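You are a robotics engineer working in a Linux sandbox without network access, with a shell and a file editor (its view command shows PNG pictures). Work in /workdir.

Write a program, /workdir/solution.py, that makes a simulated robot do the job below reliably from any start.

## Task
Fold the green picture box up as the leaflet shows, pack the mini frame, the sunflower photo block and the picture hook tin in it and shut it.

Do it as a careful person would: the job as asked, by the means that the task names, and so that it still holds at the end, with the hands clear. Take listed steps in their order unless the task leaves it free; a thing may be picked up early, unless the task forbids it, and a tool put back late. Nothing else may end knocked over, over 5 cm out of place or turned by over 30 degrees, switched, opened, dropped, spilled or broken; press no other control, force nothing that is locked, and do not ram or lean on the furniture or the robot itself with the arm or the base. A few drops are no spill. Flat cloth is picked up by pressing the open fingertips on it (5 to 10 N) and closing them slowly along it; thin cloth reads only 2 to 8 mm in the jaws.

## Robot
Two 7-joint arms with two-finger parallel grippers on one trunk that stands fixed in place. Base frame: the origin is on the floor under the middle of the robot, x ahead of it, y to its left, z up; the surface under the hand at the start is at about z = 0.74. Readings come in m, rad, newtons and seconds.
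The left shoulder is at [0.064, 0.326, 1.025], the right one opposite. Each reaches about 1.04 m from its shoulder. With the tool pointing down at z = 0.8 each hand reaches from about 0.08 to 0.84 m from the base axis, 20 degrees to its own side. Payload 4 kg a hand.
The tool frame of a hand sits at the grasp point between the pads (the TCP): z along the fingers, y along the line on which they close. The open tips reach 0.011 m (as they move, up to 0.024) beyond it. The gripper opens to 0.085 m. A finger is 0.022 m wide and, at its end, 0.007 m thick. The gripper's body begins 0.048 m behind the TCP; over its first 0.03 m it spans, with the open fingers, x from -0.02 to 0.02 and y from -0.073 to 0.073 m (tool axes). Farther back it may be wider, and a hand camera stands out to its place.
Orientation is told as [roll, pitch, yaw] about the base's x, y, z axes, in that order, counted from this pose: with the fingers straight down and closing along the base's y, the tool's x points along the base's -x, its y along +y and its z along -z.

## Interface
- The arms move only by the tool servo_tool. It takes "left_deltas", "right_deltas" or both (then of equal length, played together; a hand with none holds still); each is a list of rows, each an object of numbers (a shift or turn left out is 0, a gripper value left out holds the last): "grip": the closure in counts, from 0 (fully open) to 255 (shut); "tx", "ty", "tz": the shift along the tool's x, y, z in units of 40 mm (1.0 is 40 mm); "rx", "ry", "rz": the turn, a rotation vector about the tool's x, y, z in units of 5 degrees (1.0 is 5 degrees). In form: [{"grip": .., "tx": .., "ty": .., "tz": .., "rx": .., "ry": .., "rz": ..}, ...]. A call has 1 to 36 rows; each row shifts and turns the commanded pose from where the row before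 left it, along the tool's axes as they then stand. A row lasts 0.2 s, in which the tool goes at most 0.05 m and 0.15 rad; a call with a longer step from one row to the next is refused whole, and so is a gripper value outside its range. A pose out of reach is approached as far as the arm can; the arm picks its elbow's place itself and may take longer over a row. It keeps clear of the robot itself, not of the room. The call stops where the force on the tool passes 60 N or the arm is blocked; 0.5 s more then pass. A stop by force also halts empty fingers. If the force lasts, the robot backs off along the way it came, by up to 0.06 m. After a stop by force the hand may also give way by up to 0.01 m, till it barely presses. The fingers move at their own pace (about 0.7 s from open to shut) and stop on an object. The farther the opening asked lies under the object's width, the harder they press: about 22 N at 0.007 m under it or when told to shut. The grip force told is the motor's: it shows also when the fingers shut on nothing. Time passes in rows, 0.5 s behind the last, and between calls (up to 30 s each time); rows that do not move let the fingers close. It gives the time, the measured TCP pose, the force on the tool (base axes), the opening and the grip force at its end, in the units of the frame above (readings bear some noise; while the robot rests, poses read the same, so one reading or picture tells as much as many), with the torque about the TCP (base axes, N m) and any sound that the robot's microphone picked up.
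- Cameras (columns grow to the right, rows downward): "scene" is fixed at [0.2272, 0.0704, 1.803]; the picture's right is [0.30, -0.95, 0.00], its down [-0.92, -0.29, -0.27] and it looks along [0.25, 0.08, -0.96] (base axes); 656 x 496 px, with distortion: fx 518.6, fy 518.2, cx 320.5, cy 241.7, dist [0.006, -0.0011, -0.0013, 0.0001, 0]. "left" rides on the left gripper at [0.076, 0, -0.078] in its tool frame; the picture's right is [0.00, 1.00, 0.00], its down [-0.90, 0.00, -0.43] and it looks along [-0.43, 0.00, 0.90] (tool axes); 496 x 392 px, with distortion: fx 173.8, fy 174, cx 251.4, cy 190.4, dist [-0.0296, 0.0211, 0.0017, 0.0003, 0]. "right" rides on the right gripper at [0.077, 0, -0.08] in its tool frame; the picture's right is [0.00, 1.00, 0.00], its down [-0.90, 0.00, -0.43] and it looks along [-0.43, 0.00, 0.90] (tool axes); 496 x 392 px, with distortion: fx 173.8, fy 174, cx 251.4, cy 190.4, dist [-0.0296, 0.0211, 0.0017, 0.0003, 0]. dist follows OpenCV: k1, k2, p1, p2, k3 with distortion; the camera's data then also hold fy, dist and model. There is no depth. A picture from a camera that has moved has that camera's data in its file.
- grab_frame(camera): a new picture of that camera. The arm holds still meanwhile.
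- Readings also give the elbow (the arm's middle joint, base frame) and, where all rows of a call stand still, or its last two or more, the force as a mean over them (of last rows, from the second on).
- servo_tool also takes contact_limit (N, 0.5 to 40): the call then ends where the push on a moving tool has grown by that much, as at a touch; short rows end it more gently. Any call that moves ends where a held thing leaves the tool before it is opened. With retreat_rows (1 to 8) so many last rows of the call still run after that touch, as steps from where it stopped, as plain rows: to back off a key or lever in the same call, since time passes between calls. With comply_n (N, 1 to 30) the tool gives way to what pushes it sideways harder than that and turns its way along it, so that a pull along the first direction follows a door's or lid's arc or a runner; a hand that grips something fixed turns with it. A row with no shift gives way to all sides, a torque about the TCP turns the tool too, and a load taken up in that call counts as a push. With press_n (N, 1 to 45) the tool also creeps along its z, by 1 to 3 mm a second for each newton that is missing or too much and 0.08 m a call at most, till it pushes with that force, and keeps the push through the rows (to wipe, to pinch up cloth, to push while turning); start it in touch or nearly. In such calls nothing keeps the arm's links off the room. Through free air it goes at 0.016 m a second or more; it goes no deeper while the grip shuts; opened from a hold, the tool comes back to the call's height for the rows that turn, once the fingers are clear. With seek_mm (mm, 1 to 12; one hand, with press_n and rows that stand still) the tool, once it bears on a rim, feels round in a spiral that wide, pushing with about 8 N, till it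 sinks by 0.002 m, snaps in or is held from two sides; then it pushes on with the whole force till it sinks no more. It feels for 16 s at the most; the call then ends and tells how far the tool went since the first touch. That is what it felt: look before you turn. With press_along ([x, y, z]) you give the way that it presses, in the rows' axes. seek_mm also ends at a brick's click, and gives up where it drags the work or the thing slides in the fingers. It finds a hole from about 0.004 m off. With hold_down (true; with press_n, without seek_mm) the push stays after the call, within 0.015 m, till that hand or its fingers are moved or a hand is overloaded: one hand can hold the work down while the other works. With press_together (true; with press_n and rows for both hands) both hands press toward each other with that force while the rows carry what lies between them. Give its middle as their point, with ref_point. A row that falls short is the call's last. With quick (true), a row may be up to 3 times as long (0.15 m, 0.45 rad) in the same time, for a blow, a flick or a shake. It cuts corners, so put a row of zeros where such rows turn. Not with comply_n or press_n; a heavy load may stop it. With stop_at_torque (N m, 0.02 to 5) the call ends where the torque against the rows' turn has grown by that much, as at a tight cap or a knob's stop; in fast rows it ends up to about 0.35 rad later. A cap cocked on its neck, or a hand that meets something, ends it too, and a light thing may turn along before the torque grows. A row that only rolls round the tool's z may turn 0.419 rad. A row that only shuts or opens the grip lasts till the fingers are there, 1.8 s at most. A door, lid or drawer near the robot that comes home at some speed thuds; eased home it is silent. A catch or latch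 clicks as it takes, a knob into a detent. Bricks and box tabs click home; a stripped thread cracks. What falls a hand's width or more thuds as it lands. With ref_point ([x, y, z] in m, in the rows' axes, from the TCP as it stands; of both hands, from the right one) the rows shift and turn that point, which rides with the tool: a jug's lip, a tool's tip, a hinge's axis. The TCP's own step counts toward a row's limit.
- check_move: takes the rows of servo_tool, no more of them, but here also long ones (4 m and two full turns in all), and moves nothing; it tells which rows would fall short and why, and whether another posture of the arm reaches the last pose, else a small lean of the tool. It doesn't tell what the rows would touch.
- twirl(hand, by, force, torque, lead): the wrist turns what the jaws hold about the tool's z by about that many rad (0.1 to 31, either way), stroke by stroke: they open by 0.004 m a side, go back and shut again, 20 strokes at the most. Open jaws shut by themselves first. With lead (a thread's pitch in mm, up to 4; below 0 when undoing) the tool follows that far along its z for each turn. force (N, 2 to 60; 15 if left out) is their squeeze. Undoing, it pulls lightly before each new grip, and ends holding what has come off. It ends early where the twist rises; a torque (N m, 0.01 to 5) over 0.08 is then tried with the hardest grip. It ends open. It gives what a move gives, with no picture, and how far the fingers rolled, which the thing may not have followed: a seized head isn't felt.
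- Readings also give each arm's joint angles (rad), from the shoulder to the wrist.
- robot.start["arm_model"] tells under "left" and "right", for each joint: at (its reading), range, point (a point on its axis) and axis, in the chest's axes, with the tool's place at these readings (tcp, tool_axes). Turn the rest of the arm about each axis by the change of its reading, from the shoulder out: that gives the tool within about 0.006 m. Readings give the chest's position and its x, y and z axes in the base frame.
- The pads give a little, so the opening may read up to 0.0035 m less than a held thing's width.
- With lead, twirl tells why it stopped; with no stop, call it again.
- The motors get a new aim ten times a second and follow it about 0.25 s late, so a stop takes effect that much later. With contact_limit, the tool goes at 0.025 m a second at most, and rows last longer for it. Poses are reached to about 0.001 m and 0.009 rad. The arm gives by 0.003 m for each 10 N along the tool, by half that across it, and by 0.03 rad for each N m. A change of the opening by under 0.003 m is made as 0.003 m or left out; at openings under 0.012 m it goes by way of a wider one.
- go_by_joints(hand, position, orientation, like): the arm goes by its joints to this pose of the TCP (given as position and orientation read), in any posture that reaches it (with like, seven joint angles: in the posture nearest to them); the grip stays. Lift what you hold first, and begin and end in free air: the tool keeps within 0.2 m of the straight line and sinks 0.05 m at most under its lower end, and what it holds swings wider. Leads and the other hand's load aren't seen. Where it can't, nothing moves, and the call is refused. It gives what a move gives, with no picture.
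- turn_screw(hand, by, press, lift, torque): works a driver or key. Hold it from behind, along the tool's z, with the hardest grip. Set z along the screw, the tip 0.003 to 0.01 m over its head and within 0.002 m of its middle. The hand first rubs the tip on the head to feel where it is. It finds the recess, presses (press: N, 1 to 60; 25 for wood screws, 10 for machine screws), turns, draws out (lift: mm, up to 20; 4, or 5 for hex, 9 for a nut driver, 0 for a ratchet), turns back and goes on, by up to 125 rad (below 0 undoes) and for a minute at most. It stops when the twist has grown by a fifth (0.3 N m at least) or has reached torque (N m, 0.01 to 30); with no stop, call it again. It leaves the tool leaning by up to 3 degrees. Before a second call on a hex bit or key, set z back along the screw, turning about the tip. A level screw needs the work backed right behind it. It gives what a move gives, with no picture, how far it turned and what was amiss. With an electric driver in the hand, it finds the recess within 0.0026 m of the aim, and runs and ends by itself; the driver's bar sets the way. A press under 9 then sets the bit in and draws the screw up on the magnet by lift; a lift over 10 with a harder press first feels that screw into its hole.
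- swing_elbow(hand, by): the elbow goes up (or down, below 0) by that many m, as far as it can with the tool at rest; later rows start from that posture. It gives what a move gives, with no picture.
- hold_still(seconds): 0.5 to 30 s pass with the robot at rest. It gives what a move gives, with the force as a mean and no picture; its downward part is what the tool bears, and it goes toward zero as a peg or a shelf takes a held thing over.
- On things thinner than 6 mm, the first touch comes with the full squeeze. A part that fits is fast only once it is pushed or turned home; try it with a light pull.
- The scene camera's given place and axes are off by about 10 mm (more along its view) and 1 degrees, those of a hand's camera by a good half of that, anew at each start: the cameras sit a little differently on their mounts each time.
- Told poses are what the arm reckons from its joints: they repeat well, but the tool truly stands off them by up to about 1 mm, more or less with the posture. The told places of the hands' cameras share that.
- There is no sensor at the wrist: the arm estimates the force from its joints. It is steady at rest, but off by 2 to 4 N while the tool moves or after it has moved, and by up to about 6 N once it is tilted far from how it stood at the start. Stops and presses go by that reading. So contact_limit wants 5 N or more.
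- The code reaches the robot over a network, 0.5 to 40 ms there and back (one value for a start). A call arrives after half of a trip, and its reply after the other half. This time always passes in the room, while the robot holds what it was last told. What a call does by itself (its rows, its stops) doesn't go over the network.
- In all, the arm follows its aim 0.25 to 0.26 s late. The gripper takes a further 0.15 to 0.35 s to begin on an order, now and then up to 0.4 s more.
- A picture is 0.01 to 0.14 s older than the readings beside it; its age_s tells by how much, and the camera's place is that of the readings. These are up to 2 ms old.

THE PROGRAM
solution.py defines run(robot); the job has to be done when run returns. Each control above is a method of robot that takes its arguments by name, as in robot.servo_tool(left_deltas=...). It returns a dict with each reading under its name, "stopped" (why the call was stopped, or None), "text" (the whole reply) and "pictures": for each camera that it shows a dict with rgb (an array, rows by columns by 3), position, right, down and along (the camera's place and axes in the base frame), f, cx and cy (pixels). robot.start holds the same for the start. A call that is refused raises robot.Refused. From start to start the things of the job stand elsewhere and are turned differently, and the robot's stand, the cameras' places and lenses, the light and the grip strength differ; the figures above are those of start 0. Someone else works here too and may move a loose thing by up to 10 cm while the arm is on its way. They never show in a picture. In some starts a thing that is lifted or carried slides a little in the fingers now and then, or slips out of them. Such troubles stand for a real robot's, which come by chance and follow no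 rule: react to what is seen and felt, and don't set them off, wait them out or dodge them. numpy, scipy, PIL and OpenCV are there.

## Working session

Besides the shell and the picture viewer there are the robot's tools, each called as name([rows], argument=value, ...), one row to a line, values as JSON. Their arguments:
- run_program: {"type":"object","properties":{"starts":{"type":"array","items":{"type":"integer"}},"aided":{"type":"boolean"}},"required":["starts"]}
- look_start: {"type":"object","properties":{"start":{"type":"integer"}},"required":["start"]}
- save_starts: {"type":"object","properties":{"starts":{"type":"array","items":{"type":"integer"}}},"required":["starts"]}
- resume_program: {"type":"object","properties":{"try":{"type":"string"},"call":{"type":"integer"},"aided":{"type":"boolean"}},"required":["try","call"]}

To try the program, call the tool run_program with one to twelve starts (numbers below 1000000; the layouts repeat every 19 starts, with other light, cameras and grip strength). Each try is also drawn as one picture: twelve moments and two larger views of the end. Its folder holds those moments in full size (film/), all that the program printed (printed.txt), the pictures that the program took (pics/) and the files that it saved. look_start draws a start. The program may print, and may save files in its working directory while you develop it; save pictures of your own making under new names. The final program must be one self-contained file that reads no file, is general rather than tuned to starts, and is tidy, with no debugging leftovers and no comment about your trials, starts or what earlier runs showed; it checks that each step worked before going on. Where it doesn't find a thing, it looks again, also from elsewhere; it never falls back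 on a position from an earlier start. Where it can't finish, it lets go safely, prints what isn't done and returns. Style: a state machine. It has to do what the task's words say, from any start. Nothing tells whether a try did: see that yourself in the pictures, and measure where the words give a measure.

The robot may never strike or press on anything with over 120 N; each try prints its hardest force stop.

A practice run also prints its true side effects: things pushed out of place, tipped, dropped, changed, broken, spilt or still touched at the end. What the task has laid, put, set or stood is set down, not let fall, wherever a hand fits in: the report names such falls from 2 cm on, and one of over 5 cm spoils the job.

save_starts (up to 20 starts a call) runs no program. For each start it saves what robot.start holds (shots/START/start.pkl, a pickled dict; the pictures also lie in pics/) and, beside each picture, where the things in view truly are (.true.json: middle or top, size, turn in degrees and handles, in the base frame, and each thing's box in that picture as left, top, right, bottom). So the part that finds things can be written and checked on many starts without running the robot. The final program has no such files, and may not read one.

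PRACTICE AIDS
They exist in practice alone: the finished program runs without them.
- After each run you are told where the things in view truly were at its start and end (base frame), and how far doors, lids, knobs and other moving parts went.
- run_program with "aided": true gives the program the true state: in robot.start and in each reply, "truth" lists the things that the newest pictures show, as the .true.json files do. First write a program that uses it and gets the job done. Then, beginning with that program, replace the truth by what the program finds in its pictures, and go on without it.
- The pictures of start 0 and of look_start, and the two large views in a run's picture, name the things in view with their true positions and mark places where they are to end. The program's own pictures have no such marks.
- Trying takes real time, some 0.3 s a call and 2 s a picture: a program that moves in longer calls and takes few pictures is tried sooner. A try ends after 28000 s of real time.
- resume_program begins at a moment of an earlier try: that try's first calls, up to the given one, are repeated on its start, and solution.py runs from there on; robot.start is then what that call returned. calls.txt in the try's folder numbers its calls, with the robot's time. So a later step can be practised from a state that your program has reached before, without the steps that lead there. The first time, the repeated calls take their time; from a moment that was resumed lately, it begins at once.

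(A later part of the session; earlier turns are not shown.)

run_program(starts=[21,24,28,20,26,27,29,30], aided=true)

```text
start 21: the program ran to its end; ended at 724 s after 325 calls; force stops 0; side effects: none; picture: runs/057_start21/film.png
truly, at the start (base frame, m): green picture box middle [0.461, 0.18, 0.741], turned 14.0 degrees; mini frame middle [0.658, -0.119, 0.748], turned 79.0 degrees; green picture box inside top [0.461, 0.182, 0.743], turned 14.0 degrees; sunflower photo block middle [0.352, -0.155, 0.748], turned -65.0 degrees; picture hook tin middle [0.366, -0.056, 0.748], turned -59.0 degrees; green picture box back wall middle [0.43, 0.304, 0.741], turned to -0.0 degrees (shut 90.0, open 0.0); green picture box right back ear middle [0.55, 0.333, 0.741], turned to 0.0 degrees (shut 90.0, open 0.0); green picture box right side middle [0.581, 0.21, 0.741], turned to 0.0 degrees (shut 90.0, open 0.0); green picture box inner wall middle [0.507, -0.002, 0.741], turned to -0.0 degrees (shut 90.0, open 0.0); green picture box wall top middle [0.5, 0.026, 0.741], turned to -0.0 degrees (shut 90.0, open 0.0); green picture box left back ear middle [0.311, 0.274, 0.741], turned to 0.0 degrees (shut 90.0, open 0.0); green picture box left side middle [0.342, 0.15, 0.741], turned to 0.0 degrees (shut 90.0, open 0.0); green picture box lid middle [0.4, 0.424, 0.741], turned to 0.0 degrees (shut 90.0, open 0.0); green picture box front wall middle [0.493, 0.055, 0.741], turned to -0.0 degrees (shut 90.0, open 0.0); green picture box right lid wing middle [0.509, 0.455, 0.741], turned to 0.0 degrees (shut 90.0, open 0.0); green picture box right front ear middle [0.612, 0.086, 0.741], turned to -0.0 degrees (shut 90.0, open 0.0)
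truly, at the end (base frame, m): green picture box middle [0.479, 0.131, 0.741], turned 1.0 degrees; mini frame middle [0.441, 0.166, 0.751], turned -179.0 degrees; green picture box inside top [0.479, 0.133, 0.743], turned 1.0 degrees; sunflower photo block middle [0.516, 0.17, 0.751], turned 1.0 degrees; picture hook tin middle [0.366, -0.056, 0.748], turned -59.0 degrees; green picture box lid flap middle [0.475, 0.347, 0.96], turned to 57.1 degrees (shut 90.0, open 0.0); green picture box left lid wing middle [0.385, 0.3, 0.865], turned to 92.8 degrees (shut 90.0, open 0.0); green picture box lid middle [0.475, 0.32, 0.853], turned to 39.5 degrees (shut 90.0, open 0.0); green picture box right lid wing middle [0.566, 0.304, 0.865], turned to 95.5 degrees (shut 90.0, open 0.0); winding key middle [0.7, -0.395, 0.818], turned to 0.0 degrees (shut 0.0, open 360.0); small spray bottle trigger middle [0.829, -0.391, 0.92], turned to -0.0 degrees (shut 0.0, open 20.0); mantel clock middle [0.65, -0.395, 0.809], turned -90.0 degrees; green picture box left back ear middle [0.41, 0.227, 0.769], turned to 92.2 degrees (shut 90.0, open 0.0); green picture box back wall middle [0.477, 0.257, 0.753], turned to 26.4 degrees (shut 90.0, open 0.0); green picture box right back ear middle [0.545, 0.231, 0.769], turned to 88.7 degrees (shut 90.0, open 0.0); green picture box wall top middle [0.481, 0.033, 0.795], turned to 85.7 degrees (shut 90.0, open 0.0)
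truly, parts that move: green picture box back wall turns from 90 (shut) to 0 (open) degrees: -0 at the start, -1.2 to 82.9 on the way, 26.4 at the end; green picture box right back ear turns from 90 (shut) to 0 (open) degrees: 0 at the start, -25.9 to 152 on the way, 88.7 at the end; green picture box right side turns from 90 (shut) to 0 (open) degrees: 0 at the start, 0 to 145.6 on the way, 89 at the end; green picture box inner wall turns from 90 (shut) to 0 (open) degrees: -0 at the start, -0 to 123.1 on the way, 93.5 at the end; green picture box wall top turns from 90 (shut) to 0 (open) degrees: -0 at the start, -0 to 87.7 on the way, 85.7 at the end; green picture box left back ear turns from 90 (shut) to 0 (open) degrees: 0 at the start, -27.9 to 156.9 on the way, 92.2 at the end; green picture box left side turns from 90 (shut) to 0 (open) degrees: 0 at the start, 0 to 146.7 on the way, 89 at the end; green picture box lid turns from 90 (shut) to 0 (open) degrees: 0 at the start, -0.2 to 84.1 on the way, 39.5 at the end
Could not fold the flap in: the flap stands at 36 degrees only
Could not find the things to pack: none of them is to be seen
Could not find the things to pack: none of them is to be seen
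Could not find the things to pack: none of them is to be seen
Not done: find the things to pack; pick them up; lay them in the box; make room for shutting the box; shut the lid.
Not packed: picture hook tin.
final Ns=89 Fs=89 NF=90 FF=90 NB=92 FB=89 fw=90 wt=86 iw=94 bw=26 lid=40 Nw=93 Fw=96 fl=57

start 24: the program ran to its end; ended at 760 s after 341 calls; force stops 0; side effects: none; picture: runs/057_start24/film.png
truly, at the start (base frame, m): green picture box middle [0.647, 0.175, 0.741], turned 17.0 degrees; mini frame middle [0.537, -0.145, 0.748], turned 138.0 degrees; green picture box inside top [0.647, 0.177, 0.743], turned 17.0 degrees; sunflower photo block middle [0.647, -0.092, 0.748], turned 87.0 degrees; picture hook tin middle [0.75, -0.118, 0.748], turned -48.0 degrees; green picture box left side middle [0.529, 0.139, 0.741], turned to 0.0 degrees (shut 90.0, open 0.0); green picture box left back ear middle [0.492, 0.261, 0.741], turned to 0.0 degrees (shut 90.0, open 0.0); green picture box back wall middle [0.609, 0.298, 0.741], turned to -0.0 degrees (shut 90.0, open 0.0); green picture box left front ear middle [0.567, 0.017, 0.741], turned to -0.0 degrees (shut 90.0, open 0.0); green picture box front wall middle [0.685, 0.053, 0.741], turned to -0.0 degrees (shut 90.0, open 0.0); green picture box left lid wing middle [0.464, 0.385, 0.741], turned to 0.0 degrees (shut 90.0, open 0.0); green picture box wall top middle [0.694, 0.024, 0.741], turned to -0.0 degrees (shut 90.0, open 0.0); green picture box right side middle [0.765, 0.212, 0.741], turned to 0.0 degrees (shut 90.0, open 0.0); green picture box lid middle [0.573, 0.415, 0.741], turned to 0.0 degrees (shut 90.0, open 0.0); green picture box inner wall middle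 [0.703, -0.004, 0.741], turned to 0.0 degrees (shut 90.0, open 0.0); green picture box right back ear middle [0.727, 0.334, 0.741], turned to 0.0 degrees (shut 90.0, open 0.0)
truly, at the end (base frame, m): green picture box middle [0.594, 0.173, 0.741], turned 10.0 degrees; green picture box wall top middle [0.612, 0.076, 0.795], turned to 86.5 degrees (shut 90.0, open 0.0); green picture box lid middle [0.593, 0.18, 0.793], turned to 93.4 degrees (shut 90.0, open 0.0); green picture box front wall middle [0.612, 0.073, 0.768], turned to 89.5 degrees (shut 90.0, open 0.0); green picture box inner wall middle [0.611, 0.08, 0.769], turned to 92.7 degrees (shut 90.0, open 0.0); green picture box lid flap middle [0.61, 0.084, 0.769], turned to 86.4 degrees (shut 90.0, open 0.0); green picture box back wall middle [0.576, 0.274, 0.768], turned to 87.7 degrees (shut 90.0, open 0.0); green picture box left lid wing middle [0.504, 0.161, 0.772], turned to 92.1 degrees (shut 90.0, open 0.0); green picture box right lid wing middle [0.683, 0.193, 0.772], turned to 93.6 degrees (shut 90.0, open 0.0); green picture box left side middle [0.499, 0.156, 0.768], turned to 89.4 degrees (shut 90.0, open 0.0); green picture box right side middle [0.69, 0.19, 0.768], turned to 89.4 degrees (shut 90.0, open 0.0); green picture box leaflet middle [0.987, 0.179, 0.873], turned -77.0 degrees; mantel clock middle [0.8, -0.345, 0.809], turned -90.0 degrees; winding key middle [0.85, -0.345, 0.818], turned to 0.0 degrees (shut 0.0, open 360.0)
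truly, parts that move: green picture box left side turns from 90 (shut) to 0 (open) degrees: 0 at the start, 0 to 146.9 on the way, 89.4 at the end; green picture box left back ear turns from 90 (shut) to 0 (open) degrees: 0 at the start, -27.9 to 156 on the way, 89.6 at the end; green picture box back wall turns from 90 (shut) to 0 (open) degrees: -0 at the start, -0.3 to 88.3 on the way, 87.7 at the end; green picture box left front ear turns from 90 (shut) to 0 (open) degrees: -0 at the start, -27.9 to 146.3 on the way, 89.6 at the end; green picture box front wall turns from 90 (shut) to 0 (open) degrees: -0 at the start, -0 to 92.7 on the way, 89.5 at the end; green picture box left lid wing turns from 90 (shut) to 0 (open) degrees: 0 at the start, -1 to 158.5 on the way, 92.1 at the end; green picture box wall top turns from 90 (shut) to 0 (open) degrees: -0 at the start, -0 to 90.7 on the way, 86.5 at the end; green picture box right side turns from 90 (shut) to 0 (open) degrees: 0 at the start, 0 to 146 on the way, 89.4 at the end
Could not pick them up: the sunflower photo block is not in the jaws
The box is folded, packed and shut.
final Ns=89 Fs=89 NF=90 FF=90 NB=90 FB=90 fw=90 wt=86 iw=93 bw=88 lid=93 Nw=92 Fw=94 fl=86

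start 28: the program ran to its end; ended at 726 s after 318 calls; force stops 0; side effects: none; picture: runs/057_start28/film.png
truly, at the start (base frame, m): green picture box middle [0.442, 0.236, 0.741], turned -18.0 degrees; mini frame middle [0.641, -0.14, 0.748], turned -137.0 degrees; green picture box inside top [0.443, 0.238, 0.743], turned -18.0 degrees; sunflower photo block middle [0.386, -0.121, 0.748], turned 110.0 degrees; picture hook tin middle [0.474, -0.119, 0.748], turned 168.0 degrees; minute hand middle [0.567, -0.354, 0.826], turned to 0.0 degrees (shut 0.0, open 360.0); mantel clock middle [0.6, -0.345, 0.809], turned -90.0 degrees; winding key middle [0.65, -0.345, 0.818], turned to 0.0 degrees (shut 0.0, open 360.0); green picture box right side middle [0.559, 0.198, 0.741], turned to 0.0 degrees (shut 90.0, open 0.0); green picture box leaflet middle [0.736, 0.175, 0.873], turned -86.0 degrees; green picture box right front ear middle [0.519, 0.077, 0.741], turned to -0.0 degrees (shut 90.0, open 0.0); small spray bottle trigger middle [0.779, -0.341, 0.92], turned to -0.0 degrees (shut 0.0, open 20.0); green picture box front wall middle [0.402, 0.115, 0.741], turned to -0.0 degrees (shut 90.0, open 0.0); green picture box wall top middle [0.392, 0.086, 0.741], turned to -0.0 degrees (shut 90.0, open 0.0); green picture box right back ear middle [0.599, 0.319, 0.741], turned to 0.0 degrees (shut 90.0, open 0.0); green picture box inner wall middle [0.383, 0.059, 0.741], turned to 0.0 degrees (shut 90.0, open 0.0)
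truly, at the end (base frame, m): green picture box middle [0.476, 0.125, 0.741], turned 0.0 degrees; green picture box wall top middle [0.477, 0.026, 0.795], turned to 85.7 degrees (shut 90.0, open 0.0); green picture box lid middle [0.476, 0.132, 0.793], turned to 93.3 degrees (shut 90.0, open 0.0); green picture box front wall middle [0.477, 0.023, 0.768], turned to 89.5 degrees (shut 90.0, open 0.0); green picture box inner wall middle [0.477, 0.03, 0.769], turned to 93.6 degrees (shut 90.0, open 0.0); green picture box lid flap middle [0.477, 0.035, 0.769], turned to 86.5 degrees (shut 90.0, open 0.0); green picture box back wall middle [0.475, 0.228, 0.768], turned to 87.7 degrees (shut 90.0, open 0.0); green picture box right front ear middle [0.544, 0.027, 0.768], turned to 89.6 degrees (shut 90.0, open 0.0); green picture box right lid wing middle [0.566, 0.13, 0.772], turned to 94.7 degrees (shut 90.0, open 0.0); green picture box left lid wing middle [0.386, 0.128, 0.772], turned to 95.7 degrees (shut 90.0, open 0.0); green picture box right side middle [0.573, 0.126, 0.768], turned to 89.4 degrees (shut 90.0, open 0.0); green picture box left side middle [0.379, 0.124, 0.768], turned to 89.4 degrees (shut 90.0, open 0.0); green picture box leaflet middle [0.736, 0.175, 0.873], turned -86.0 degrees; mantel clock middle [0.6, -0.345, 0.809], turned -90.0 degrees
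truly, parts that move: minute hand turns from 0 (shut) to 360 (open) degrees: 0 at the start, 0 to 0 on the way, 0 at the end; winding key turns from 0 (shut) to 360 (open) degrees: 0 at the start, 0 to 0 on the way, 0 at the end; green picture box right side turns from 90 (shut) to 0 (open) degrees: 0 at the start, 0 to 144.7 on the way, 89.4 at the end; green picture box right front ear turns from 90 (shut) to 0 (open) degrees: -0 at the start, -23.3 to 145.2 on the way, 89.6 at the end; small spray bottle trigger turns from 0 (shut) to 20 (open) degrees: -0 at the start, -0 to -0 on the way, -0 at the end; green picture box front wall turns from 90 (shut) to 0 (open) degrees: -0 at the start, -0 to 93.1 on the way, 89.5 at the end; green picture box wall top turns from 90 (shut) to 0 (open) degrees: -0 at the start, -0 to 90.9 on the way, 85.7 at the end; green picture box right back ear turns from 90 (shut) to 0 (open) degrees: 0 at the start, -23.3 to 155.6 on the way, 89.5 at the end
The box is folded, packed and shut.
final Ns=89 Fs=89 NF=90 FF=90 NB=90 FB=90 fw=90 wt=86 iw=94 bw=88 lid=93 Nw=96 Fw=95 fl=86

start 20: the program ran to its end; ended at 732 s after 323 calls; force stops 0; side effects: none; picture: runs/057_start20/film.png
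truly, at the start (base frame, m): green picture box middle [0.508, 0.149, 0.741], turned -6.0 degrees; mini frame middle [0.45, -0.226, 0.748], turned -40.0 degrees; green picture box inside top [0.508, 0.151, 0.743], turned -6.0 degrees; sunflower photo block middle [0.444, -0.121, 0.748], turned -107.0 degrees; picture hook tin middle [0.622, -0.161, 0.748], turned -15.0 degrees; green picture box back wall middle [0.521, 0.276, 0.741], turned to -0.0 degrees (shut 90.0, open 0.0); green picture box left back ear middle [0.398, 0.288, 0.741], turned to 0.0 degrees (shut 90.0, open 0.0); green picture box left side middle [0.385, 0.161, 0.741], turned to 0.0 degrees (shut 90.0, open 0.0); green picture box right back ear middle [0.643, 0.263, 0.741], turned to 0.0 degrees (shut 90.0, open 0.0); green picture box right side middle [0.63, 0.136, 0.741], turned to 0.0 degrees (shut 90.0, open 0.0); green picture box inner wall middle [0.488, -0.038, 0.741], turned to 0.0 degrees (shut 90.0, open 0.0); green picture box lid middle [0.533, 0.399, 0.741], turned to 0.0 degrees (shut 90.0, open 0.0); green picture box wall top middle [0.491, -0.008, 0.741], turned to -0.0 degrees (shut 90.0, open 0.0); green picture box front wall middle [0.494, 0.021, 0.741], turned to -0.0 degrees (shut 90.0, open 0.0); green picture box left lid wing middle [0.421, 0.414, 0.741], turned to 0.0 degrees (shut 90.0, open 0.0); mantel clock middle [0.7, -0.395, 0.809], turned -90.0 degrees
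truly, at the end (base frame, m): green picture box middle [0.474, 0.116, 0.741], turned -1.0 degrees; green picture box wall top middle [0.472, 0.018, 0.795], turned to 86.9 degrees (shut 90.0, open 0.0); green picture box lid middle [0.474, 0.122, 0.794], turned to 90.7 degrees (shut 90.0, open 0.0); green picture box lid flap middle [0.472, 0.025, 0.772], turned to 89.3 degrees (shut 90.0, open 0.0); green picture box front wall middle [0.472, 0.015, 0.768], turned to 89.5 degrees (shut 90.0, open 0.0); green picture box inner wall middle [0.472, 0.022, 0.769], turned to 92.3 degrees (shut 90.0, open 0.0); green picture box back wall middle [0.476, 0.218, 0.768], turned to 89.4 degrees (shut 90.0, open 0.0); green picture box right front ear middle [0.54, 0.017, 0.768], turned to 89.6 degrees (shut 90.0, open 0.0); green picture box right lid wing middle [0.564, 0.117, 0.773], turned to 95.3 degrees (shut 90.0, open 0.0); green picture box left lid wing middle [0.384, 0.12, 0.773], turned to 95.0 degrees (shut 90.0, open 0.0); green picture box right side middle [0.571, 0.114, 0.768], turned to 89.2 degrees (shut 90.0, open 0.0); green picture box left side middle [0.377, 0.118, 0.768], turned to 89.2 degrees (shut 90.0, open 0.0); green picture box leaflet middle [0.878, 0.222, 0.873], turned -81.0 degrees; mantel clock middle [0.7, -0.395, 0.809], turned -90.0 degrees
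truly, parts that move: green picture box back wall turns from 90 (shut) to 0 (open) degrees: -0 at the start, -0.5 to 90.4 on the way, 89.4 at the end; green picture box left back ear turns from 90 (shut) to 0 (open) degrees: 0 at the start, -27.6 to 155.6 on the way, 90.2 at the end; green picture box left side turns from 90 (shut) to 0 (open) degrees: 0 at the start, 0 to 146.2 on the way, 89.2 at the end; green picture box right back ear turns from 90 (shut) to 0 (open) degrees: 0 at the start, -21.4 to 153.6 on the way, 89.6 at the end; green picture box right side turns from 90 (shut) to 0 (open) degrees: 0 at the start, 0 to 144 on the way, 89.2 at the end; green picture box inner wall turns from 90 (shut) to 0 (open) degrees: 0 at the start, 0 to 122.1 on the way, 92.3 at the end; green picture box lid turns from 90 (shut) to 0 (open) degrees: 0 at the start, -0.2 to 90.7 on the way, 90.7 at the end; green picture box wall top turns from 90 (shut) to 0 (open) degrees: -0 at the start, -0 to 89.3 on the way, 86.9 at the end
The box is folded, packed and shut.
final Ns=89 Fs=89 NF=90 FF=90 NB=90 FB=90 fw=90 wt=87 iw=92 bw=89 lid=91 Nw=95 Fw=95 fl=89

start 26: the program ran to its end; ended at 743 s after 329 calls; force stops 0; side effects: none; picture: runs/057_start26/film.png
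truly, at the start (base frame, m): green picture box middle [0.503, 0.269, 0.741], turned 13.0 degrees; mini frame middle [0.482, -0.156, 0.748], turned 107.0 degrees; green picture box inside top [0.503, 0.271, 0.743], turned 13.0 degrees; sunflower photo block middle [0.694, -0.084, 0.748], turned 87.0 degrees; picture hook tin middle [0.554, -0.049, 0.748], turned 126.0 degrees; green picture box back wall middle [0.474, 0.394, 0.741], turned to -0.0 degrees (shut 90.0, open 0.0); green picture box left back ear middle [0.354, 0.365, 0.741], turned to 0.0 degrees (shut 90.0, open 0.0); green picture box right back ear middle [0.594, 0.421, 0.741], turned to 0.0 degrees (shut 90.0, open 0.0); green picture box left side middle [0.383, 0.241, 0.741], turned to 0.0 degrees (shut 90.0, open 0.0); green picture box right side middle [0.623, 0.297, 0.741], turned to 0.0 degrees (shut 90.0, open 0.0); green picture box lid middle [0.446, 0.514, 0.741], turned to -0.0 degrees (shut 90.0, open 0.0); green picture box inner wall middle [0.546, 0.087, 0.741], turned to -0.0 degrees (shut 90.0, open 0.0); green picture box left front ear middle [0.412, 0.117, 0.741], turned to -0.0 degrees (shut 90.0, open 0.0); green picture box left lid wing middle [0.335, 0.492, 0.741], turned to 0.0 degrees (shut 90.0, open 0.0); green picture box right lid wing middle [0.555, 0.543, 0.741], turned to 0.0 degrees (shut 90.0, open 0.0); green picture box wall top middle [0.539, 0.115, 0.741], turned to -0.0 degrees (shut 90.0, open 0.0)
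truly, at the end (base frame, m): green picture box wall top middle [0.479, 0.085, 0.795], turned to 76.0 degrees (shut 90.0, open 0.0); green picture box lid middle [0.505, 0.188, 0.792], turned to 93.6 degrees (shut 90.0, open 0.0); green picture box front wall middle [0.479, 0.082, 0.768], turned to 89.7 degrees (shut 90.0, open 0.0); green picture box inner wall middle [0.48, 0.089, 0.77], turned to 103.0 degrees (shut 90.0, open 0.0); green picture box lid flap middle [0.481, 0.093, 0.768], turned to 86.3 degrees (shut 90.0, open 0.0); green picture box back wall middle [0.529, 0.28, 0.768], turned to 87.8 degrees (shut 90.0, open 0.0); green picture box right front ear middle [0.545, 0.069, 0.768], turned to 89.6 degrees (shut 90.0, open 0.0); green picture box right lid wing middle [0.591, 0.163, 0.771], turned to 96.3 degrees (shut 90.0, open 0.0); green picture box left lid wing middle [0.418, 0.206, 0.771], turned to 99.0 degrees (shut 90.0, open 0.0); green picture box right side middle [0.597, 0.157, 0.768], turned to 89.5 degrees (shut 90.0, open 0.0); green picture box left side middle [0.41, 0.204, 0.768], turned to 89.5 degrees (shut 90.0, open 0.0); green picture box leaflet middle [0.889, 0.274, 0.873], turned -76.0 degrees
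truly, parts that move: green picture box back wall turns from 90 (shut) to 0 (open) degrees: -0 at the start, -0.4 to 90.5 on the way, 87.8 at the end; green picture box left back ear turns from 90 (shut) to 0 (open) degrees: 0 at the start, -27.9 to 161.2 on the way, 90.1 at the end; green picture box right back ear turns from 90 (shut) to 0 (open) degrees: 0 at the start, -27 to 155.1 on the way, 90.1 at the end; green picture box left side turns from 90 (shut) to 0 (open) degrees: 0 at the start, 0 to 146.6 on the way, 89.5 at the end; green picture box right side turns from 90 (shut) to 0 (open) degrees: 0 at the start, 0 to 146 on the way, 89.5 at the end; green picture box lid turns from 90 (shut) to 0 (open) degrees: -0 at the start, -0.2 to 93.6 on the way, 93.6 at the end; green picture box inner wall turns from 90 (shut) to 0 (open) degrees: -0 at the start, -0 to 122.4 on the way, 103 at the end; green picture box left front ear turns from 90 (shut) to 0 (open) degrees: -0 at the start, -27.9 to 146.9 on the way, 89.6 at the end
The box is folded, packed and shut.
final Ns=90 Fs=90 NF=90 FF=90 NB=90 FB=90 fw=90 wt=76 iw=103 bw=88 lid=94 Nw=99 Fw=96 fl=86

start 27: the program ran to its end; ended at 788 s after 357 calls; force stops 0; side effects: none; picture: runs/057_start27/film.png
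truly, at the start (base frame, m): green picture box middle [0.521, 0.24, 0.741], turned 22.0 degrees; mini frame middle [0.439, -0.12, 0.748], turned -73.0 degrees; green picture box inside top [0.52, 0.242, 0.743], turned 22.0 degrees; sunflower photo block middle [0.411, -0.007, 0.748], turned -160.0 degrees; picture hook tin middle [0.679, -0.094, 0.748], turned 25.0 degrees; green picture box right side middle [0.636, 0.286, 0.741], turned to 0.0 degrees (shut 90.0, open 0.0); green picture box back wall middle [0.474, 0.36, 0.741], turned to -0.0 degrees (shut 90.0, open 0.0); green picture box right back ear middle [0.589, 0.404, 0.741], turned to 0.0 degrees (shut 90.0, open 0.0); green picture box front wall middle [0.568, 0.121, 0.741], turned to -0.0 degrees (shut 90.0, open 0.0); green picture box left side middle [0.407, 0.195, 0.741], turned to 0.0 degrees (shut 90.0, open 0.0); green picture box right front ear middle [0.682, 0.167, 0.741], turned to -0.0 degrees (shut 90.0, open 0.0); green picture box left back ear middle [0.36, 0.314, 0.741], turned to 0.0 degrees (shut 90.0, open 0.0); green picture box inner wall middle [0.59, 0.066, 0.741], turned to -0.0 degrees (shut 90.0, open 0.0); green picture box leaflet middle [0.829, 0.243, 0.873], turned -88.0 degrees; green picture box wall top middle [0.579, 0.093, 0.741], turned to -0.0 degrees (shut 90.0, open 0.0); green picture box left front ear middle [0.454, 0.076, 0.741], turned to -0.0 degrees (shut 90.0, open 0.0)
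truly, at the end (base frame, m): green picture box wall top middle [0.479, 0.08, 0.795], turned to 77.0 degrees (shut 90.0, open 0.0); green picture box lid middle [0.492, 0.185, 0.795], turned to 92.3 degrees (shut 90.0, open 0.0); green picture box lid flap middle [0.48, 0.088, 0.773], turned to 87.5 degrees (shut 90.0, open 0.0); green picture box front wall middle [0.478, 0.077, 0.768], turned to 89.6 degrees (shut 90.0, open 0.0); green picture box inner wall middle [0.479, 0.084, 0.77], turned to 102.1 degrees (shut 90.0, open 0.0); green picture box back wall middle [0.504, 0.28, 0.768], turned to 87.7 degrees (shut 90.0, open 0.0); green picture box right lid wing middle [0.582, 0.17, 0.774], turned to 93.6 degrees (shut 90.0, open 0.0); green picture box left lid wing middle [0.4, 0.193, 0.774], turned to 87.9 degrees (shut 90.0, open 0.0); green picture box right side middle [0.587, 0.166, 0.768], turned to 89.3 degrees (shut 90.0, open 0.0); green picture box left side middle [0.395, 0.19, 0.768], turned to 89.3 degrees (shut 90.0, open 0.0); green picture box leaflet middle [0.829, 0.243, 0.873], turned -88.0 degrees
truly, parts that move: green picture box right side turns from 90 (shut) to 0 (open) degrees: 0 at the start, 0 to 144.4 on the way, 89.3 at the end; green picture box back wall turns from 90 (shut) to 0 (open) degrees: -0 at the start, -0.4 to 88.9 on the way, 87.7 at the end; green picture box right back ear turns from 90 (shut) to 0 (open) degrees: 0 at the start, -22.4 to 154.3 on the way, 89.9 at the end; green picture box front wall turns from 90 (shut) to 0 (open) degrees: -0 at the start, -0 to 92.9 on the way, 89.6 at the end; green picture box left side turns from 90 (shut) to 0 (open) degrees: 0 at the start, 0 to 145.4 on the way,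 89.3 at the end; green picture box right front ear turns from 90 (shut) to 0 (open) degrees: -0 at the start, -22.5 to 143.6 on the way, 89.6 at the end; green picture box left back ear turns from 90 (shut) to 0 (open) degrees: 0 at the start, -25.5 to 156.9 on the way, 89.9 at the end; green picture box inner wall turns from 90 (shut) to 0 (open) degrees: -0 at the start, -0 to 122.1 on the way, 102.1 at the end
Could not pick them up: the mini frame is not in the jaws
Could not lay them in the box: the sunflower photo block is not in the jaws
The box is folded, packed and shut.
final Ns=89 Fs=89 NF=90 FF=90 NB=90 FB=90 fw=90 wt=77 iw=102 bw=88 lid=92 Nw=88 Fw=94 fl=88

start 29: the program ran to its end; ended at 122 s after 66 calls; force stops 0; side effects: none; picture: runs/057_start29/film.png
truly, at the start (base frame, m): green picture box middle [0.545, 0.139, 0.741], turned 11.0 degrees; mini frame middle [0.379, -0.264, 0.748], turned 94.0 degrees; green picture box inside top [0.545, 0.14, 0.743], turned 11.0 degrees; sunflower photo block middle [0.523, -0.263, 0.748], turned 89.0 degrees; picture hook tin middle [0.624, -0.259, 0.748], turned 84.0 degrees; mantel clock middle [0.65, -0.445, 0.809], turned -90.0 degrees; winding key middle [0.7, -0.445, 0.818], turned to 0.0 degrees (shut 0.0, open 360.0); green picture box left side middle [0.424, 0.115, 0.741], turned to 0.0 degrees (shut 90.0, open 0.0); green picture box left front ear middle [0.449, -0.01, 0.741], turned to -0.0 degrees (shut 90.0, open 0.0); green picture box front wall middle [0.57, 0.013, 0.741], turned to -0.0 degrees (shut 90.0, open 0.0); green picture box left back ear middle [0.4, 0.24, 0.741], turned to 0.0 degrees (shut 90.0, open 0.0); small spray bottle trigger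 middle [0.829, -0.441, 0.92], turned to -0.0 degrees (shut 0.0, open 20.0); green picture box wall top middle [0.575, -0.017, 0.741], turned to -0.0 degrees (shut 90.0, open 0.0); green picture box back wall middle [0.52, 0.265, 0.741], turned to -0.0 degrees (shut 90.0, open 0.0); green picture box inner wall middle [0.581, -0.045, 0.741], turned to 0.0 degrees (shut 90.0, open 0.0); green picture box right side middle [0.666, 0.162, 0.741], turned to 0.0 degrees (shut 90.0, open 0.0)
truly, at the end (base frame, m): green picture box middle [0.545, 0.139, 0.741], turned 11.0 degrees; mini frame middle [0.379, -0.264, 0.748], turned 94.0 degrees; green picture box inside top [0.545, 0.14, 0.743], turned 11.0 degrees; sunflower photo block middle [0.523, -0.263, 0.748], turned 89.0 degrees; picture hook tin middle [0.624, -0.259, 0.748], turned 84.0 degrees; green picture box front wall middle [0.57, 0.013, 0.741], turned to -0.0 degrees (shut 90.0, open 0.0); green picture box wall top middle [0.575, -0.017, 0.741], turned to -0.0 degrees (shut 90.0, open 0.0); green picture box left front ear middle [0.449, -0.01, 0.741], turned to -0.0 degrees (shut 90.0, open 0.0); green picture box inner wall middle [0.581, -0.045, 0.741], turned to 0.0 degrees (shut 90.0, open 0.0); green picture box back wall middle [0.52, 0.265, 0.741], turned to -0.0 degrees (shut 90.0, open 0.0); green picture box lid middle [0.497, 0.385, 0.741], turned to 0.0 degrees (shut 90.0, open 0.0); green picture box left side middle [0.424, 0.115, 0.741], turned to 0.0 degrees (shut 90.0, open 0.0); green picture box right back ear middle [0.641, 0.287, 0.741], turned to 0.0 degrees (shut 90.0, open 0.0); green picture box right lid wing middle [0.607, 0.41, 0.741], turned to 0.0 degrees (shut 90.0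, open 0.0); green picture box left back ear middle [0.4, 0.24, 0.741], turned to 0.0 degrees (shut 90.0, open 0.0); green picture box left lid wing middle [0.385, 0.367, 0.741], turned to 0.0 degrees (shut 90.0, open 0.0)
truly, parts that move: winding key turns from 0 (shut) to 360 (open) degrees: 0 at the start, 0 to 0 on the way, 0 at the end; green picture box left side turns from 90 (shut) to 0 (open) degrees: 0 at the start, 0 to 0 on the way, 0 at the end; green picture box left front ear turns from 90 (shut) to 0 (open) degrees: -0 at the start, -0 to -0 on the way, -0 at the end; green picture box front wall turns from 90 (shut) to 0 (open) degrees: -0 at the start, -0 to -0 on the way, -0 at the end; green picture box left back ear turns from 90 (shut) to 0 (open) degrees: 0 at the start, 0 to 0 on the way, 0 at the end; small spray bottle trigger turns from 0 (shut) to 20 (open) degrees: -0 at the start, -0 to -0 on the way, -0 at the end; green picture box wall top turns from 90 (shut) to 0 (open) degrees: -0 at the start, -0 to -0 on the way, -0 at the end; green picture box back wall turns from 90 (shut) to 0 (open) degrees: -0 at the start, -0 to -0 on the way, -0 at the end
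Could not find the flat box: the box was moved meanwhile
Could not find the flat box: the box was moved meanwhile
Could not find the flat box: the box was moved meanwhile
Not done: find the flat box; fold the near side up; slide the box within reach of both hands; fold the far side up; fold the back ears in; fold the front ears in; fold the front wall up; roll the inner wall over and lock its tabs; make room for the lid; raise the back wall and fold the near wing in; fold the far wing in; fold the flap in; find the things to pack; pick them up; lay them in the box; make room for shutting the box; shut the lid.
Not packed: mini frame, sunflower photo block, picture hook tin.
final Ns=0 Fs=0 NF=-0 FF=-0 NB=0 FB=0 fw=-0 wt=-0 iw=0 bw=-0 lid=0 Nw=0 Fw=0 fl=0

start 30: the program ran to its end; ended at 743 s after 330 calls; force stops 0; side effects: none; picture: runs/057_start30/film.png
truly, at the start (base frame, m): green picture box middle [0.576, 0.144, 0.741], turned -1.0 degrees; mini frame middle [0.767, -0.085, 0.748], turned -109.0 degrees; green picture box inside top [0.576, 0.146, 0.743], turned -1.0 degrees; sunflower photo block middle [0.544, -0.168, 0.748], turned -52.0 degrees; picture hook tin middle [0.65, -0.166, 0.748], turned 13.0 degrees; green picture box inner wall middle [0.573, -0.043, 0.741], turned to 0.0 degrees (shut 90.0, open 0.0); green picture box left back ear middle [0.455, 0.274, 0.741], turned to 0.0 degrees (shut 90.0, open 0.0); green picture box left side middle [0.453, 0.146, 0.741], turned to 0.0 degrees (shut 90.0, open 0.0); green picture box back wall middle [0.578, 0.273, 0.741], turned to -0.0 degrees (shut 90.0, open 0.0); green picture box wall top middle [0.574, -0.014, 0.741], turned to -0.0 degrees (shut 90.0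, open 0.0); green picture box left front ear middle [0.451, 0.019, 0.741], turned to -0.0 degrees (shut 90.0, open 0.0); green picture box front wall middle [0.574, 0.016, 0.741], turned to -0.0 degrees (shut 90.0, open 0.0); green picture box left lid wing middle [0.467, 0.401, 0.741], turned to 0.0 degrees (shut 90.0, open 0.0); green picture box lid middle [0.58, 0.396, 0.741], turned to 0.0 degrees (shut 90.0, open 0.0); mantel clock middle [0.75, -0.395, 0.809], turned -90.0 degrees; green picture box right back ear middle [0.701, 0.27, 0.741], turned to 0.0 degrees (shut 90.0, open 0.0)
truly, at the end (base frame, m): green picture box middle [0.543, 0.124, 0.741], turned -9.0 degrees; green picture box wall top middle [0.527, 0.027, 0.795], turned to 88.2 degrees (shut 90.0, open 0.0); green picture box lid middle [0.544, 0.13, 0.792], turned to 93.0 degrees (shut 90.0, open 0.0); green picture box front wall middle [0.526, 0.024, 0.768], turned to 89.5 degrees (shut 90.0, open 0.0); green picture box inner wall middle [0.528, 0.031, 0.769], turned to 91.2 degrees (shut 90.0, open 0.0); green picture box lid flap middle [0.528, 0.035, 0.767], turned to 86.8 degrees (shut 90.0, open 0.0); green picture box back wall middle [0.56, 0.225, 0.768], turned to 88.8 degrees (shut 90.0, open 0.0); green picture box right front ear middle [0.593, 0.016, 0.768], turned to 89.6 degrees (shut 90.0, open 0.0); green picture box right lid wing middle [0.631, 0.113, 0.771], turned to 99.0 degrees (shut 90.0, open 0.0); green picture box left lid wing middle [0.455, 0.142, 0.771], turned to 96.3 degrees (shut 90.0, open 0.0); green picture box right side middle [0.639, 0.108, 0.768], turned to 89.5 degrees (shut 90.0, open 0.0); green picture box left side middle [0.448, 0.14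, 0.768], turned to 89.5 degrees (shut 90.0, open 0.0); green picture box leaflet middle [0.881, 0.194, 0.873], turned -98.0 degrees
truly, parts that move: green picture box inner wall turns from 90 (shut) to 0 (open) degrees: 0 at the start, 0 to 122.1 on the way, 91.2 at the end; green picture box left back ear turns from 90 (shut) to 0 (open) degrees: 0 at the start, -27.9 to 166.1 on the way, 89.7 at the end; green picture box left side turns from 90 (shut) to 0 (open) degrees: 0 at the start, 0 to 146.5 on the way, 89.5 at the end; green picture box back wall turns from 90 (shut) to 0 (open) degrees: -0 at the start, -0.6 to 90.2 on the way, 88.8 at the end; green picture box wall top turns from 90 (shut) to 0 (open) degrees: -0 at the start, -0 to 93.8 on the way, 88.2 at the end; green picture box left front ear turns from 90 (shut) to 0 (open) degrees: -0 at the start, -27.9 to 145.8 on the way, 89.6 at the end; green picture box front wall turns from 90 (shut) to 0 (open) degrees: -0 at the start, -0 to 93.2 on the way, 89.5 at the end; green picture box left lid wing turns from 90 (shut) to 0 (open) degrees: 0 at the start, 0 to 162.8 on the way, 96.3 at the end
The box is folded, packed and shut.
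final Ns=90 Fs=90 NF=90 FF=90 NB=90 FB=90 fw=90 wt=88 iw=91 bw=89 lid=93 Nw=96 Fw=99 fl=87
```

```bash
cd /workdir && cat src/30_sight.py src/32_things.py src/35_room.py
```

```text
# ---------------------------------------------------------------- seeing

GREEN, WOODEN = 0.1, -0.02
WOOD = vec(1.26, 0.98, 0.76)


class View:
    """A picture with its camera. A mount is the camera's shift and turn off its told place."""

    def __init__(self, camera, picture, mount, balance):
        self.camera, self.picture = camera, picture
        self.told = Frame(picture["position"], np.array([picture[key] for key in ("right", "down", "along")]).T)
        self.rgb = np.float32(picture["rgb"] * balance)
        self.remount(mount)

    def remount(self, mount):
        self.eye = self.told.child(mount[:3], Rotation.from_rotvec(mount[3:]).as_matrix())

    def project(self, points):
        """The pixel of each point; far outside the picture for a point that is out of view."""
        x, y, z = np.moveaxis(self.eye.to_local(points), -1, 0)
        x, y = x / np.maximum(z, 1e-3), y / np.maximum(z, 1e-3)
        k1, k2, p1, p2, k3 = self.picture.get("dist", np.zeros(5))
        square = np.minimum(x * x + y * y, 3.5)
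        scale = 1 + square * (k1 + square * (k2 + square * k3))
        x, y = (x * scale + 2 * p1 * x * y + p2 * (square + 2 * x * x),
                y * scale + 2 * p2 * x * y + p1 * (square + 2 * y * y))
        pixels = (self.picture["f"] * x + self.picture["cx"],
                  self.picture.get("fy", self.picture["f"]) * y + self.picture["cy"])
        return np.where((z > 0.02)[..., None], np.stack(pixels, axis=-1), -1e4)

    def colours(self, pixels):
        """The colour at each pixel, NaN outside the picture."""
        if not pixels.size:
            return np.zeros((*pixels.shape[:-1], 3))
        rows = np.float32(pixels).reshape(len(pixels), -1, 2)
        return cv2.remap(self.rgb, rows, None, cv2.INTER_LINEAR, borderValue=(np.nan,) * 3).reshape(*pixels.shape[:-1], 3)

    def colours_at(self, points):
        return self.colours(self.project(points))


def greenness(colours):
    red, green, _ = np.moveaxis(colours, -1, 0)
    return (green - red) / (green + red + 20)


def tint(colours):
    """How much redder and how much yellower than the table's wood the colours are."""
    red, green, blue = np.moveaxis(colours / WOOD, -1, 0)
    return (red - green) / (red + green + 10), (green - blue) / (green + blue + 10)


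Rim = namedtuple("Rim", "name points normals clear")


def visible_rim(view, frames, name, margin=0.004):
    """The part of a panel's outline that no panel hides; clear tells where none lies behind it."""
    frame, eye = frames[name], view.eye.origin
    points, normals = RIMS[name]
    points = points + vec(0, 0, np.copysign(CARD / 2, frame.to_local(eye)[2]))
    rays = frame.to_local(eye) - points
    facing = np.abs(rays[:, 2]) > 0.08 * np.linalg.norm(rays, axis=1)
    seen = facing & (first_hit(frames, eye, frame.to_base(points - 0.001 * normals)) > 0.995)
    clear = np.isinf(first_hit(frames, eye, frame.to_base(points + margin * normals)))
    return Rim(name, points[seen], normals[seen], clear[seen])


def across(view, frame, rim):
    """The pixel of each rim point, and the direction in the picture that leads off the panel."""
    pixels = view.project(frame.to_base(rim.points))
    along = view.project(frame.to_base(rim.points + 0.001 * np.cross(rim.normals, (0, 0, 1)))) - pixels
    outward = view.project(frame.to_base(rim.points + 0.001 * rim.normals)) - pixels
    square = along[:, ::-1] * (1, -1) / (np.linalg.norm(along, axis=1, keepdims=True) + 1e-9)
    return pixels, square * np.sign(np.sum(square * outward, axis=1, keepdims=True))


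Match = namedtuple("Match", "view name points pixels directions")


def match_rim(view, frames, name, reach):
    """Finds where the green ends, within reach pixels of the panel's outline."""
    rim = visible_rim(view, frames, name)
    pixels, directions = across(view, frames[name], rim)
    steps = np.arange(-reach - 3, reach + 3.1, 0.5)
    colours = view.colours(pixels[:, None] + steps[:, None] * directions[:, None])
    excess, green = colours[..., 1] - colours[..., 0], greenness(colours)
    drop = np.nan_to_num(excess[:, 3:-7] - excess[:, 7:-3])
    real = (green[:, :-12] > GREEN) & (green[:, 12:] < WOODEN)
    best = np.argmax(drop[:, 1:-1] * real, axis=1)
    rows = np.arange(len(best))
    before, peak, behind = (drop[rows, best + index] for index in range(3))
    found = rim.clear & real[rows, best] & (peak >= np.maximum(before, behind)) & (peak > 8)
    shift = steps[best + 6] + 0.25 * (before - behind) / np.minimum(before - 2 * peak + behind, -1e-3)
    return Match(view, name, rim.points[found], (pixels + shift[:, None] * directions)[found], directions[found])


def outlines(view, frames):
    """A mask of where the outlines of these panels lie in the picture."""
    mask = np.zeros(view.rgb.shape[:2], np.uint8)
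    for name, frame in frames.items():
        rim = visible_rim(view, frames, name)
        along = 0.003 * np.cross(rim.normals, (0, 0, 1))
        strokes = view.project(frame.to_base(np.stack([rim.points - along, rim.points + along], axis=1)))
        cv2.polylines(mask, np.int32(strokes[(np.abs(strokes) < 1e3).all(axis=(1, 2))].round()), False, 1, 3)
    return mask


def edge_evidence(view, explained, frames, name):
    """How well the panel's outline shows. An edge counts for it unless another panel explains it."""
    rim = visible_rim(view, frames, name)
    if not len(rim.points):
        return 0
    pixels, directions = across(view, frames[name], rim)
    distances = np.linalg.norm(frames[name].to_base(rim.points) - view.eye.origin, axis=1, keepdims=True)
    slack = directions * (2 + 0.0015 * view.picture["f"] / distances)
    pixels = np.float32(pixels[:, None] + np.linspace(-1, 1, 9)[:, None] * slack[:, None])
    colours = view.colours(pixels)
    green = greenness(colours)
    edge = np.clip((green[:, 0] - green.min(axis=1) - 0.06) / 0.12, 0, 1)
    card, wood = green[:, 0] > GREEN, np.hypot(*tint(colours[:, 0])) < 0.06
    own = ~cv2.remap(explained, pixels, None, cv2.INTER_NEAREST).any(axis=1)
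    off_crease = rim.points[:, 1] > 0.001
    return np.nansum(off_crease * (card * edge * own - 0.5 * rim.clear * (card * (1 - edge) + wood)))


def moved(box, x, y, yaw):
    return box.child((x, y, 0), rot_z(yaw))


def search_box(views, box, folds, reach, turn):
    """The box's rough place, within reach and turn of the given one, and how much of it shows."""
    frames = panel_frames(box, folds)
    shifts = 0.014 * np.arange(-(reach // 0.014), reach // 0.014 + 1)
    shifts = np.stack(np.meshgrid(shifts, shifts, [0]), axis=-1).reshape(-1, 1, 3)
    probes = []
    for view in views:
        rims = [visible_rim(view, frames, name, 0.012) for name in PANELS]
        pair = [np.vstack([frames[rim.name].to_base(rim.points + off * rim.normals)[rim.clear] for rim in rims])[::4]
                for off in (-0.012, 0.012)]
        probes.append((view, *map(box.to_local, pair)))
    found = []
    for yaw in range(-turn, turn + 1, 4):
        turned = moved(box, 0, 0, yaw)
        hits = np.hstack([(greenness(view.colours_at(turned.to_base(inner) + shifts)) > GREEN)
                          & (greenness(view.colours_at(turned.to_base(outer) + shifts)) < WOODEN)
                          for view, inner, outer in probes]).mean(axis=1)
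        if yaw == 0:
            hits[len(hits) // 2] *= 1.1
        found.append((Frame(turned.origin + shifts[hits.argmax(), 0], turned.axes), hits.max()))
    return max(found, key=lambda entry: entry[1])


def measure_folds(views, box, folds, groups):
    """The folds, with the angle that shows best for each group of creases."""
    unsure = carried_by(sum(groups, ()))
    sure = {name: frame for name, frame in panel_frames(box, folds).items() if name not in unsure}
    masked = [(view, outlines(view, sure)) for view in views]
    for group in groups:
        choices = [{**folds, **dict.fromkeys(group, angle)} for angle in range(0, 111, 2)]
        scores = [sum(edge_evidence(view, mask, frames, name) for view, mask in masked for name in carried_by(group))
                  for frames in (panel_frames(box, choice) for choice in choices)]
        folds = choices[np.convolve(np.pad(scores, 1, "edge"), (1, 2, 1), "valid").argmax()]
    return folds


def lid_is_shut(views, box):
    """Whether the white border that is printed on the lid shows, and shows level with the walls."""
    points, normals = points_on(LID_BORDER)
    probes = points + np.multiply.outer((0, -0.005, 0.005), normals) - vec(0, 0, CARD / 2)
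    found = []
    for back, slope in product(range(82, 93, 2), range(160, 186)):
        lid = panel_frames(box, {"back wall": back, "lid": slope - back})["lid"]
        red = np.hstack([view.colours_at(lid.to_base(probes))[..., 0] for view in views]) + 5
        found.append((np.nanmean(np.clip(red[0] / red[1:].max(axis=0) - 1.1, 0, 1)), slope))
    contrast, slope = max(found)
    return contrast > 0.15 and slope >= 178


class Sight:
    """Takes pictures, knows how each camera is off, and fits the box's model to what they show."""

    def __init__(self, arms):
        self.arms = arms
        self.mounts = {camera: np.zeros(6) for camera in CAMERAS}
        self.balances = {camera: np.ones(3) for camera in CAMERAS}

    def view(self, camera, picture):
        return View(camera, picture, self.mounts[camera], self.balances[camera])

    def look(self, *cameras):
        return [self.view(camera, self.arms.picture(camera)) for camera in cameras]

    def balance(self, views, blank):
        """Takes each camera's colour cast out, by the wood round the flat box."""
        ring = blank.to_base([(x, y, 0) for x in (-0.16, 0.16) for y in np.arange(-0.2, 0.4, 0.005)]
                             + [(x, y, 0) for y in (-0.225, 0.4) for x in np.arange(-0.15, 0.15, 0.005)])
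        for camera in CAMERAS:
            colours = np.vstack([view.colours_at(ring) for view in views if view.camera == camera])
            wood = colours[greenness(colours) < 2 * WOODEN]
            if len(wood) > 20:
                self.balances[camera] *= WOOD / np.median(wood / wood.mean(axis=1, keepdims=True), axis=0)
        return [self.view(view.camera, view.picture) for view in views]

    def fit(self, views, box, folds, names=tuple(PANELS), calibrate=False):
        """The box's place at which the named panels fit best. To calibrate, the mounts are fitted too."""
        cameras = CAMERAS if calibrate else ()
        spread = np.ravel([np.repeat((0.012, 0.02) if camera == "scene" else (0.006, 0.012), 3) for camera in cameras])

        def misses(values):
            self.mounts.update(zip(cameras, values[3:].reshape(-1, 6)))
            for view in views:
                view.remount(self.mounts[view.camera])
            frames = panel_frames(moved(box, *values[:3]), folds)
            off = [np.sum((view.project(frames[name].to_base(points)) - pixels) * directions, axis=1)
                   for view, name, points, pixels, directions in matches if len(points)]
            return np.concatenate([*off, values[:3] / (0.01, 0.01, 3), values[3:] / spread / 2])

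        for reach in (16, 8, 4, 2):
            matches = [match_rim(view, panel_frames(box, folds), name, reach) for view in views for name in names]
            start = np.r_[0, 0, 0, np.ravel([self.mounts[camera] for camera in cameras])]
            values = least_squares(misses, start, loss="soft_l1", f_scale=reach / 6, x_scale="jac").x
            misses(values)
            box = moved(box, *values[:3])
        return box


# ---------------------------------------------------------------- the things to pack

# A berth is the thing's place in the box. A sketch of its top is painted patch over patch, in
# mm from its middle: an oblong as (half width, lowest y, highest y), a disc as (radius, middle).
Thing = namedtuple("Thing", "width length round berth sketch")
THING_HEIGHT = 0.016
THINGS = {
    "mini frame": Thing(0.054, 0.076, False, (-0.038, 0.04), (
        ((27, -38, 38), (80, 72, 75)), ((19, -30, 30), (140, 115, 127)),
        ((19, -13, 30), (175, 160, 152)), ((19, 4, 30), (222, 210, 212)))),
    "sunflower photo block": Thing(0.052, 0.072, False, (0.037, 0.04), (
        ((26, -36, 36), (175, 138, 105)), ((24, -34, 34), (122, 116, 68)), ((24, 0, 34), (185, 186, 200)),
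        ((16, (-3, 4)), (222, 178, 80)), ((7, (-3, 4)), (132, 96, 58)))),
    "picture hook tin": Thing(0.051, 0.051, True, (0, -0.032), (
        ((25.5, (0, 0)), (95, 105, 122)), ((22, (0, 0)), (247, 230, 218)), ((14, -3, 12), (209, 198, 193)))),
}


def paint(thing, yaw, cell):
    """The thing's sketch on a grid along the base's x and y, and which cells it covers."""
    half = int(thing.length * 0.62 / cell)
    x, y = 1000 * cell * np.mgrid[-half:half + 1, -half:half + 1]
    x, y = x * cos(yaw) + y * sin(yaw), y * cos(yaw) - x * sin(yaw)
    picture, covers = np.zeros((*x.shape, 3)) + thing.sketch[0][1], []
    for (size, *where), colour in thing.sketch:
        if len(where) == 1:
            depth = size - np.hypot(x - where[0][0], y - where[0][1])
        else:
            depth = np.min([size - abs(x), y - where[0], where[1] - y], axis=0)
        covers.append(np.clip(0.5 + depth / 2.5, 0, 1))
        picture += covers[-1][..., None] * (colour - picture)
    return picture, np.float32(covers[0])


def contrasts(colours):
    """Brightness, redness and yellowness, on a scale that the light does not change."""
    red, green, blue = np.log(np.moveaxis(colours, -1, 0) + 20)
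    return np.float32([(red + green + blue) / 3, 2 * (red - green), red / 2 + green / 2 - blue])


def match_thing(view, thing, middle, reach, cell, yaws):
    """Where near the middle the view is most like the thing's top, and how like (1 at most)."""
    x, y = cell * np.mgrid[-(reach // cell):reach // cell + 1, -(reach // cell):reach // cell + 1]
    grid = middle + np.stack([x, y, 0 * x], axis=-1)
    colours = view.colours_at(grid + vec(0, 0, THING_HEIGHT))
    unseen = np.float32(np.isnan(colours[..., 0]))
    layers = contrasts(cv2.GaussianBlur(np.nan_to_num(colours), (0, 0), 0.001 / cell))
    found = []
    for yaw in yaws:
        picture, weights = paint(thing, yaw, cell)
        weights /= weights.sum()
        sketch = contrasts(picture)
        sketch -= np.sum(sketch * weights, axis=(1, 2), keepdims=True)
        overlap = sum(cv2.filter2D(layer, -1, part * weights) for layer, part in zip(layers, sketch))
        variance = (cv2.filter2D(np.sum(layers ** 2, axis=0), -1, weights)
                    - sum(cv2.filter2D(layer, -1, weights) ** 2 for layer in layers))
        likeness = 2 * overlap / (variance + np.sum(sketch ** 2 * weights)) * (cv2.filter2D(unseen, -1, weights) < 0.01)
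        found.append((Frame(grid.reshape(-1, 3)[likeness.argmax()], rot_z(yaw)), likeness.max()))
    return max(found, key=lambda entry: entry[1])


def find_thing(views, thing, middle, reach):
    """The frame under the thing, with x across its width; None if no view shows it there."""
    found = []
    for view in views:
        place, _ = match_thing(view, thing, middle, reach + 0.05, 0.003, range(0, 360, 90 if thing.round else 15))
        found.append(match_thing(view, thing, place.origin, 0.06, 0.001, place.yaw + np.arange(-10, 11, 2)))
    place, likeness = max(found, key=lambda entry: entry[1])
    return place if likeness > 0.7 else None


# ---------------------------------------------------------------- the room

def oblong_distance(frame, half_sizes, points):
    """How far the points lie outside an oblong on the table, seen from above."""
    beyond = np.abs(frame.to_local(points)[..., :2]) - half_sizes
    return np.linalg.norm(np.maximum(beyond, 0), axis=-1) + np.minimum(beyond.max(axis=-1), 0)


class Room:
    """A map of the table: its front edge, the wall to its left, and what stands on it."""

    CELL = 0.004
    CORNER = vec(0.16, -0.6)
    GRID = np.stack(np.meshgrid(np.arange(CORNER[0], 1.05, CELL), np.arange(CORNER[1], 0.9, CELL), [TABLE_Z],
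                                indexing="ij"), axis=-1)[:, :, 0]

    def __init__(self, views, blank, things):
        self.things = things
        colours = np.array([view.colours_at(self.GRID) for view in views])
        known = np.uint8(self.to_things(self.GRID, things) < 0.012)
        for name, frame in panel_frames(blank, {}).items():
            cv2.fillConvexPoly(known, self.cells(frame.to_base(HULLS[name][0]))[:, ::-1], 1)
        known = cv2.dilate(known, np.ones((5, 5), np.uint8)) > 0
        self.edge = self.find_edge(colours, known, blank)
        x, y = self.GRID[:, 0, 0], self.GRID[0, :, 1]
        wooden = (np.hypot(*tint(colours)) < 0.045).sum(axis=0) > 0.2 * np.isfinite(colours[..., 0]).sum(axis=0)
        taken = np.uint8(~wooden & ~known & (x[:, None] > self.edge + 0.01))
        taken = cv2.morphologyEx(taken, cv2.MORPH_CLOSE, np.ones((3, 3), np.uint8))
        taken = cv2.morphologyEx(taken, cv2.MORPH_OPEN, np.ones((6, 6), np.uint8))
        walled = (taken[np.abs(x - self.edge - 0.16) < 0.14].mean(axis=0) > 0.5) & (y > blank.origin[1] + 0.3)
        self.wall = y[walled].min(initial=y[-1])
        taken[:, y > self.wall] = 1
        outside, inside = (cv2.distanceTransform(mask, cv2.DIST_L2, 5) for mask in (1 - taken, taken))
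        self.distances = (outside - inside) * self.CELL

    def cells(self, points):
        cells = np.round((points[..., :2] - self.CORNER) / self.CELL)
        return np.int32(np.clip(cells, 0, np.array(self.GRID.shape[:2]) - 1))

    def find_edge(self, colours, known, blank):
        """The edge is the one line in front of the box that all views see in the same place."""
        shades = np.log(np.where(known[..., None], np.nan, colours) + 10)
        steps = (shades[:, 2:] - shades[:, :-2])[:, :, np.abs(self.GRID[0, :, 1] - blank.origin[1] - 0.05) < 0.42]
        lines = np.nan_to_num(np.minimum(np.linalg.norm(steps, axis=-1), 0.3)).sum(axis=2)
        lines = np.log((lines + 1) / (np.isfinite(steps[..., 0]).sum(axis=2) + 20)).mean(axis=0)
        lines -= np.convolve(lines, np.ones(9) / 9, "same")
        x = self.GRID[1:-1, 0, 0]
        return x[np.argmax(lines * (x > 0.19) * (x < blank.origin[0] - 0.05))]

    def to_others(self, points):
        """How far the points are from the wall and from what is not part of the job."""
        cells = self.cells(points)
        return self.distances[cells[..., 0], cells[..., 1]]

    def to_things(self, points, names):
        """How far the points are from the named things to pack."""
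        return np.min([np.ones(points.shape[:-1])]
                      + [oblong_distance(self.things[name], vec(THINGS[name].width, THINGS[name].length) / 2, points)
                         for name in names], axis=0)
```

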